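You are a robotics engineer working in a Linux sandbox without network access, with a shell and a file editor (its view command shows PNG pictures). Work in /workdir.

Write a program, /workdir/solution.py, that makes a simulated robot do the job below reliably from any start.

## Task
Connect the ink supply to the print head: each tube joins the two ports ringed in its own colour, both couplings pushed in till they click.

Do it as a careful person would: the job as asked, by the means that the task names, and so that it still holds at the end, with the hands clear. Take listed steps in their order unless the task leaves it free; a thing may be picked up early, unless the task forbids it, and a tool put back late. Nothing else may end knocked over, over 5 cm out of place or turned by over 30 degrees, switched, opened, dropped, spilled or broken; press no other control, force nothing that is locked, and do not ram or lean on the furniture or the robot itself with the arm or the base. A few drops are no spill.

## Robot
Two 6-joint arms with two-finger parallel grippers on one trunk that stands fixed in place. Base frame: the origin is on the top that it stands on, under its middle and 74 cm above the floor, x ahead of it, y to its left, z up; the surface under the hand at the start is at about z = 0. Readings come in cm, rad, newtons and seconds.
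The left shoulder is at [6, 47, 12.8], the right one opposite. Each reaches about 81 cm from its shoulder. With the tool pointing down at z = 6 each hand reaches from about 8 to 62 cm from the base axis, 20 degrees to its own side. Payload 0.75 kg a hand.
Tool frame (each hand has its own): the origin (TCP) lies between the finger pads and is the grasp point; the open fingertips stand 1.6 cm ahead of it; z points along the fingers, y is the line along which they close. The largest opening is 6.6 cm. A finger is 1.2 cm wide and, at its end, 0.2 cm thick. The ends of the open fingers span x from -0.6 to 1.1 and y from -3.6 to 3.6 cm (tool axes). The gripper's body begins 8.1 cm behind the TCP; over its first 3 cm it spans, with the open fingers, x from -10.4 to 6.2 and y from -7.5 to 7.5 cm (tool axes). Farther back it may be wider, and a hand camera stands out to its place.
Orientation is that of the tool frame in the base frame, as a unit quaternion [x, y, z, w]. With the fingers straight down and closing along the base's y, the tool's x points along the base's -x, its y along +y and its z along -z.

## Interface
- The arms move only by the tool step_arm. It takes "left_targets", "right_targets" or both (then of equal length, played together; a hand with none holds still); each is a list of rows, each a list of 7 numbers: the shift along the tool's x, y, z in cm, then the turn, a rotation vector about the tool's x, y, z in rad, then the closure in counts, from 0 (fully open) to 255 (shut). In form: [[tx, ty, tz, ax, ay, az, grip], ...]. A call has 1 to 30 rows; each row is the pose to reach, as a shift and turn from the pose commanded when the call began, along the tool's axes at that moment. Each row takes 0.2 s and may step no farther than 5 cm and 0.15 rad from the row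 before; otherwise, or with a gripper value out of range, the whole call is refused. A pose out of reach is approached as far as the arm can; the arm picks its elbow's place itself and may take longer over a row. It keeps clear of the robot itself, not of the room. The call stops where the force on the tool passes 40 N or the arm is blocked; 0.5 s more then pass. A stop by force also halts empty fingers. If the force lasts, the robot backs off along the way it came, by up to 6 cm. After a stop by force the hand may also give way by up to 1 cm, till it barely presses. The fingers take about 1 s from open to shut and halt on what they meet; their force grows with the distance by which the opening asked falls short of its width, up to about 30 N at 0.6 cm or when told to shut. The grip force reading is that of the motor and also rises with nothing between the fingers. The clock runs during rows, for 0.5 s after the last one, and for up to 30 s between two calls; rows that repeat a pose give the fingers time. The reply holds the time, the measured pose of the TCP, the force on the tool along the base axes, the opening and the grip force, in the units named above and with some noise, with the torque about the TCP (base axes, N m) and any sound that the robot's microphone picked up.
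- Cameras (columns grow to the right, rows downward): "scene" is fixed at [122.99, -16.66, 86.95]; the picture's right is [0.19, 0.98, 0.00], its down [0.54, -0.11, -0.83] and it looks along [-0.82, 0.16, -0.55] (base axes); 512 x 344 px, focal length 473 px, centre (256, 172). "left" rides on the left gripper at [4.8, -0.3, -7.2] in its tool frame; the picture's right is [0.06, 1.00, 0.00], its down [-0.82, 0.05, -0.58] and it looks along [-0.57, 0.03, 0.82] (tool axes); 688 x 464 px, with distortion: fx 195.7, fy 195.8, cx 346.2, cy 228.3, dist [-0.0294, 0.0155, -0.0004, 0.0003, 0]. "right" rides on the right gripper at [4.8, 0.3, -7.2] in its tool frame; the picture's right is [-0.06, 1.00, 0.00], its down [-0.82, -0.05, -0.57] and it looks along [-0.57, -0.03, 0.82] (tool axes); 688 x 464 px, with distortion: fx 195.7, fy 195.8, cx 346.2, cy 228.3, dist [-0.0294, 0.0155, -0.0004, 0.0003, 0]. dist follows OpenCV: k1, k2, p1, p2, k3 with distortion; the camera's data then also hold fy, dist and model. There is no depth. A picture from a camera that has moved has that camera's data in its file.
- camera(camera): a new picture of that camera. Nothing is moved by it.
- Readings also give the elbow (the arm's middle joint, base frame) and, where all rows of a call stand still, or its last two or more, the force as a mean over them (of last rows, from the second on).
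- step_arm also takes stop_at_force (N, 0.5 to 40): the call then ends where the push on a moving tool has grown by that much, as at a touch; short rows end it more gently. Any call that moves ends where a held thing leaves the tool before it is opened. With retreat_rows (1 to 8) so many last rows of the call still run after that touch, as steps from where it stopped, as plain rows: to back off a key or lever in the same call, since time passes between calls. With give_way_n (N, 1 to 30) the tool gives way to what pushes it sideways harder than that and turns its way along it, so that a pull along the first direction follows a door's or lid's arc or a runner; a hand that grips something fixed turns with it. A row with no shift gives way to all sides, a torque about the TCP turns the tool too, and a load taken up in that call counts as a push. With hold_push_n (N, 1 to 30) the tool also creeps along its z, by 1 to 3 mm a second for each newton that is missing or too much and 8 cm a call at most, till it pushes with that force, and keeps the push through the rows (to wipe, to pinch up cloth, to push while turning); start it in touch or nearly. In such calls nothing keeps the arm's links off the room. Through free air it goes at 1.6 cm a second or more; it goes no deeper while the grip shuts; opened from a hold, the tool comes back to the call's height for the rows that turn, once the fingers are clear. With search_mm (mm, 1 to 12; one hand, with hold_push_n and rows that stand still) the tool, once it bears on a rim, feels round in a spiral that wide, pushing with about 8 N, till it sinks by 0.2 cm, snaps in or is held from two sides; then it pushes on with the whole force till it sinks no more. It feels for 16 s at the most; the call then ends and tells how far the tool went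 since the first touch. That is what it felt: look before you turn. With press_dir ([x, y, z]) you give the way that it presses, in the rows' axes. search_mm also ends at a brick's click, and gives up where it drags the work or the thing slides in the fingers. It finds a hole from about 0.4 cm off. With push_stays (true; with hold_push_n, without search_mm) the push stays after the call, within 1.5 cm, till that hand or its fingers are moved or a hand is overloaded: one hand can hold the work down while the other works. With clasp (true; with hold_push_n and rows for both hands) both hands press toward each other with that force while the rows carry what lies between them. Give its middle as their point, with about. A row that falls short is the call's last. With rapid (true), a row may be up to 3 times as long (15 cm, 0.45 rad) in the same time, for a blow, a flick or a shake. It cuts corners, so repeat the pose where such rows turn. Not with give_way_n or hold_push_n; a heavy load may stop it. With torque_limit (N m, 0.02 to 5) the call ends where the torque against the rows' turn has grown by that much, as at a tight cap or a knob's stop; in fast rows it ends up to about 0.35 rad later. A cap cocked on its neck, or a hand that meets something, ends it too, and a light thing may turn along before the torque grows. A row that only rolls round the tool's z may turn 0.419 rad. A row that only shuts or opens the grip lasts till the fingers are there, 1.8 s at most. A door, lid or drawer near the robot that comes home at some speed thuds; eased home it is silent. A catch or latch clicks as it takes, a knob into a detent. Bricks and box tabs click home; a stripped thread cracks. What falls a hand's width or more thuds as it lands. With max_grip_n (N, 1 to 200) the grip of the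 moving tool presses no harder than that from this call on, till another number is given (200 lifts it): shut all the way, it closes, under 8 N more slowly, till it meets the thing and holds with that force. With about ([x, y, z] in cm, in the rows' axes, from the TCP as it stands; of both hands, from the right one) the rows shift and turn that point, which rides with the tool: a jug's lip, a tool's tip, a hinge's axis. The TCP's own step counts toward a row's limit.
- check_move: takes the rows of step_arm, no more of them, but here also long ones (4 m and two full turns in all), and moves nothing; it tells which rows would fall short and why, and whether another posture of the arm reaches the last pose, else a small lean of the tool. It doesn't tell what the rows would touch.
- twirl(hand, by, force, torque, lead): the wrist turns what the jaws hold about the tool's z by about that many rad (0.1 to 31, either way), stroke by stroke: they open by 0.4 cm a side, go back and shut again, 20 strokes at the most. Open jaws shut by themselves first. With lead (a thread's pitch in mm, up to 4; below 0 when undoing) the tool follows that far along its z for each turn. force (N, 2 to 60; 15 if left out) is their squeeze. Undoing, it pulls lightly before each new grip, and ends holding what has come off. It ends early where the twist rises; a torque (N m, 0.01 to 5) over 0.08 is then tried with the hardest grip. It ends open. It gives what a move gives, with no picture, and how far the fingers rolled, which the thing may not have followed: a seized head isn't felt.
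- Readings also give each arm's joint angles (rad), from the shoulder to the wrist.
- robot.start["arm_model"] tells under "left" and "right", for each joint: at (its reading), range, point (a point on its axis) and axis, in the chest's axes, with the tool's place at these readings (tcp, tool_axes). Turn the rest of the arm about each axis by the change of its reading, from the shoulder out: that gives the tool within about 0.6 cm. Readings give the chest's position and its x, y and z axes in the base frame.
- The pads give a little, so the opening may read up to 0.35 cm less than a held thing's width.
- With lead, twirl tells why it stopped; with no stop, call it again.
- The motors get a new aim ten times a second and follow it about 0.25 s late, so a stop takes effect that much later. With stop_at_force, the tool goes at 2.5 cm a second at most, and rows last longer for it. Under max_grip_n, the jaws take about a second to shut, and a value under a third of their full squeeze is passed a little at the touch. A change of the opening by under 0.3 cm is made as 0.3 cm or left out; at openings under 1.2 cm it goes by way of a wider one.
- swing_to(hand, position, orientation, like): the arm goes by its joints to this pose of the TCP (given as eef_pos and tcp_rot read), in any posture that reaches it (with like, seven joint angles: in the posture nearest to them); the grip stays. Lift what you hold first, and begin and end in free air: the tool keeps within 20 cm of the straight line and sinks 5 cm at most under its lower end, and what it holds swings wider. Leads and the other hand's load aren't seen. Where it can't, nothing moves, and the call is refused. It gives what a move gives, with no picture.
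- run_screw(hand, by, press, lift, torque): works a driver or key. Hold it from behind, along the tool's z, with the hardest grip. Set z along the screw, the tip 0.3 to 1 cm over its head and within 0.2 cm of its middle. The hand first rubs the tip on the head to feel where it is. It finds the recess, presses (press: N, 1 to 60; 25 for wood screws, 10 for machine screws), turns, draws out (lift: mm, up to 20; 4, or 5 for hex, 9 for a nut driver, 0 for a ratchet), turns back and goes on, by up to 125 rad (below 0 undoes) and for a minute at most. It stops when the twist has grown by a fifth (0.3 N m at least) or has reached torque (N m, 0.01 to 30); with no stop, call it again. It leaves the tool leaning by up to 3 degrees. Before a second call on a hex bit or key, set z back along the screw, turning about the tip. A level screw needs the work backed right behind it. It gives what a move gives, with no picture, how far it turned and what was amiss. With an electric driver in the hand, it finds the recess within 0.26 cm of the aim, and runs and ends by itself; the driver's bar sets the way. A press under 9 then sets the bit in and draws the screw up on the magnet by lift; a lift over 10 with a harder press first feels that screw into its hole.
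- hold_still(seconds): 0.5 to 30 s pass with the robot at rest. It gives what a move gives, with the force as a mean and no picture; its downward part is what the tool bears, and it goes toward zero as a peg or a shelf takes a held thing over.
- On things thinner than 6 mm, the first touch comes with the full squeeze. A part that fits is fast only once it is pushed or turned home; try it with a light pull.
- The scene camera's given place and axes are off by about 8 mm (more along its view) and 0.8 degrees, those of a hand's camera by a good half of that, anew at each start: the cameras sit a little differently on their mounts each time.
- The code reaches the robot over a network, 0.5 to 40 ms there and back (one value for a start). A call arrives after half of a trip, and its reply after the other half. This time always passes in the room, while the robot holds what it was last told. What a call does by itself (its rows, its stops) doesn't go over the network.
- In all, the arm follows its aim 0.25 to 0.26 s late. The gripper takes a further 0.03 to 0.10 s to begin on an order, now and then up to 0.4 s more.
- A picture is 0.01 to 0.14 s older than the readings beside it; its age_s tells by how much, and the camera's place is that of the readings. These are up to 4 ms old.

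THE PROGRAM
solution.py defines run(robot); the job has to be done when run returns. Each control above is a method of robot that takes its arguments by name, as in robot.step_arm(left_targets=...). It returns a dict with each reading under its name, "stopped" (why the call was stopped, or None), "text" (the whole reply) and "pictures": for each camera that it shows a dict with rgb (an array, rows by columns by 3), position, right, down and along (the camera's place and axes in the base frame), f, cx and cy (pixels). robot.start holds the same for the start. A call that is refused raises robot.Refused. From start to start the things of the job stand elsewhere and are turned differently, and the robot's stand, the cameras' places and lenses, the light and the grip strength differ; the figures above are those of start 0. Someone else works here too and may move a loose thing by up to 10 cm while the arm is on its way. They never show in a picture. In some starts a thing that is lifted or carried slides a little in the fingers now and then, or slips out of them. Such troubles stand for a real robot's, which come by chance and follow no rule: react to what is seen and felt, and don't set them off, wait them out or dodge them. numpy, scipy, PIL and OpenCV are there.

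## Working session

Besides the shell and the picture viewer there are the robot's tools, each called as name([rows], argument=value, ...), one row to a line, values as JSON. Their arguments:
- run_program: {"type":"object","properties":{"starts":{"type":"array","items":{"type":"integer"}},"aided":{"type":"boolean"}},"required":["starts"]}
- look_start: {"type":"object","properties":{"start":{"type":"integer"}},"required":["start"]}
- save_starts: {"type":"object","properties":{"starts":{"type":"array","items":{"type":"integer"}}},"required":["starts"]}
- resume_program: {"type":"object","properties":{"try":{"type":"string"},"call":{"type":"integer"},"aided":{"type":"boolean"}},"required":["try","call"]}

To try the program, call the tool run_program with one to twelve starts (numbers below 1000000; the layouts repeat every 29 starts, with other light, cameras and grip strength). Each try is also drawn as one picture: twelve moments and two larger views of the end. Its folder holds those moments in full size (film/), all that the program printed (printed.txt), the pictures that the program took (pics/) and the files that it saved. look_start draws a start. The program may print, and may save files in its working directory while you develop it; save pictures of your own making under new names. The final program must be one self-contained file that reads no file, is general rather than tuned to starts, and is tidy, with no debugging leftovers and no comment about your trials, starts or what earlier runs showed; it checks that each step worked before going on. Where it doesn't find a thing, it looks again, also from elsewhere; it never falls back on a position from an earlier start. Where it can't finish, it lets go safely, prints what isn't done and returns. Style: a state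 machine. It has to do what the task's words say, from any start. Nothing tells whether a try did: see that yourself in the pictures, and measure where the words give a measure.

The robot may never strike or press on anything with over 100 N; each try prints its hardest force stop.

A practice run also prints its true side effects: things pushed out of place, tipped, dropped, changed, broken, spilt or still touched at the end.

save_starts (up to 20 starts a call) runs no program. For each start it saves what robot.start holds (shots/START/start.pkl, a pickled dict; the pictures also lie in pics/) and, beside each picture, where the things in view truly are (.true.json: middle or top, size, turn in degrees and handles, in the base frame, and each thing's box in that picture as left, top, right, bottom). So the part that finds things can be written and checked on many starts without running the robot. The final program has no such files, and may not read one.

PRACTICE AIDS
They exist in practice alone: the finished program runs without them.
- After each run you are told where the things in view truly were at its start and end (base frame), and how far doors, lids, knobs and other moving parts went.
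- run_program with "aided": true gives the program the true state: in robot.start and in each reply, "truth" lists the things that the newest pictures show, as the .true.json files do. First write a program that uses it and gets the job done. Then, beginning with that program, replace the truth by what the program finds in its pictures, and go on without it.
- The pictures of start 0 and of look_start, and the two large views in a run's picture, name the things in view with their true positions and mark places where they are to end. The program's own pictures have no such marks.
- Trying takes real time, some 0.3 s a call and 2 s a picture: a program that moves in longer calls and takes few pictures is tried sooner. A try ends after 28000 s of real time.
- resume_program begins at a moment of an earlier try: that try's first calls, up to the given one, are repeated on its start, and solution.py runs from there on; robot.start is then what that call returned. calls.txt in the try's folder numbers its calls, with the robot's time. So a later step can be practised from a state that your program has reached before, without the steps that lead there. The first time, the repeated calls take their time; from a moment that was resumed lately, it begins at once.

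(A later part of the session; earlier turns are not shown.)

View /workdir/v/m.png

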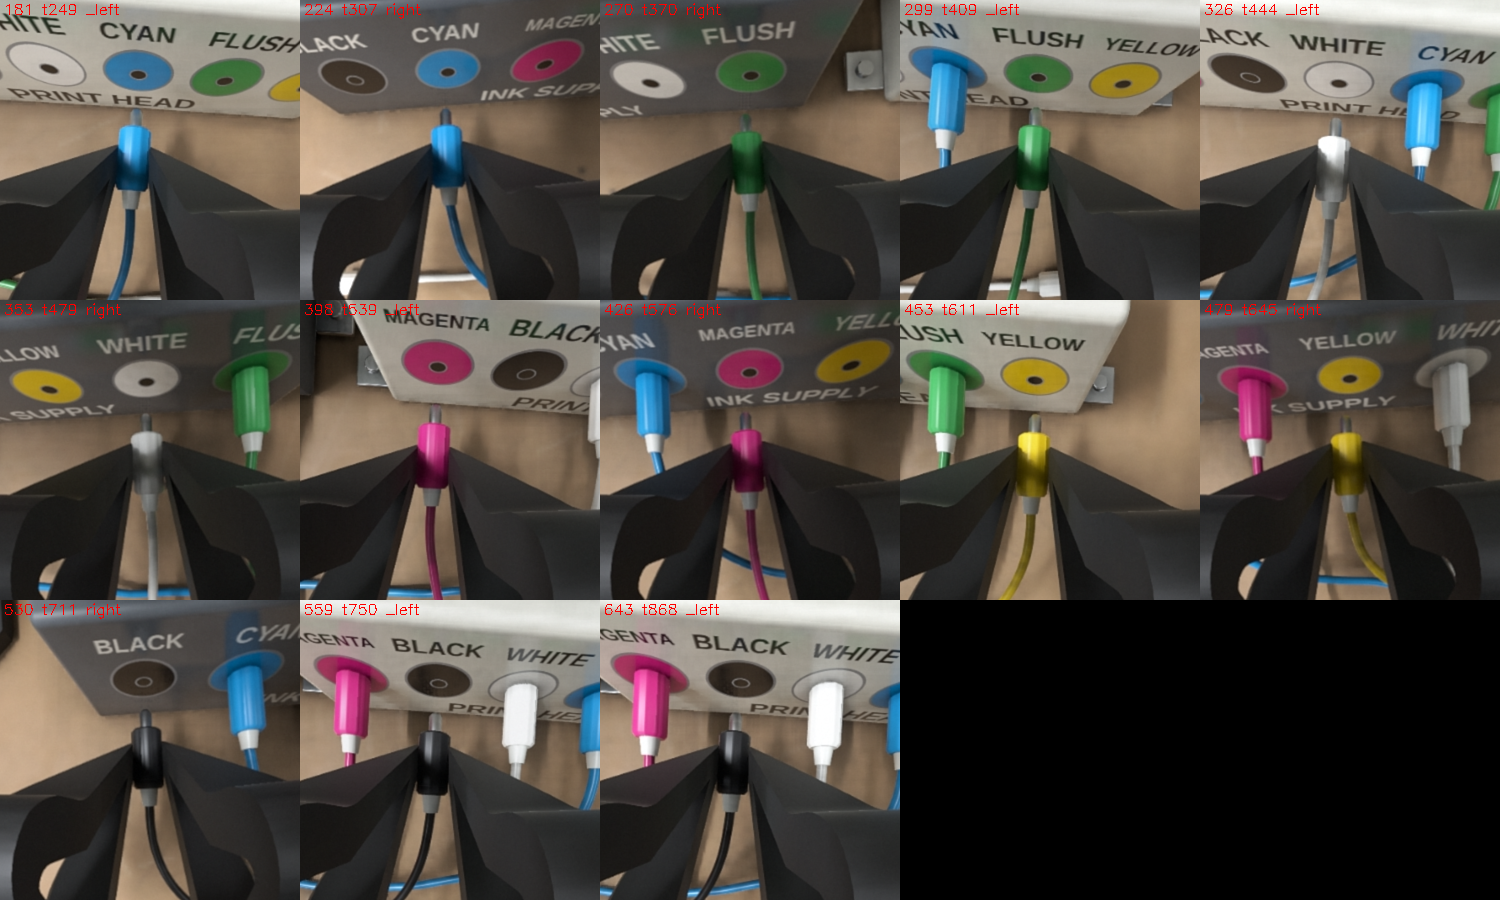

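```bash
cd /workdir; cmp solution.py runs/064_start7082/solution.py && echo "solution.py is the tested file"; grep -nE "dbg|truth|imwrite|pickle|open\(" solution.py | wc -l; grep -E "^(import|from) " solution.py
```

```text
solution.py is the tested file
0
import collections
import itertools
import cv2
import numpy as np
from scipy import ndimage
```

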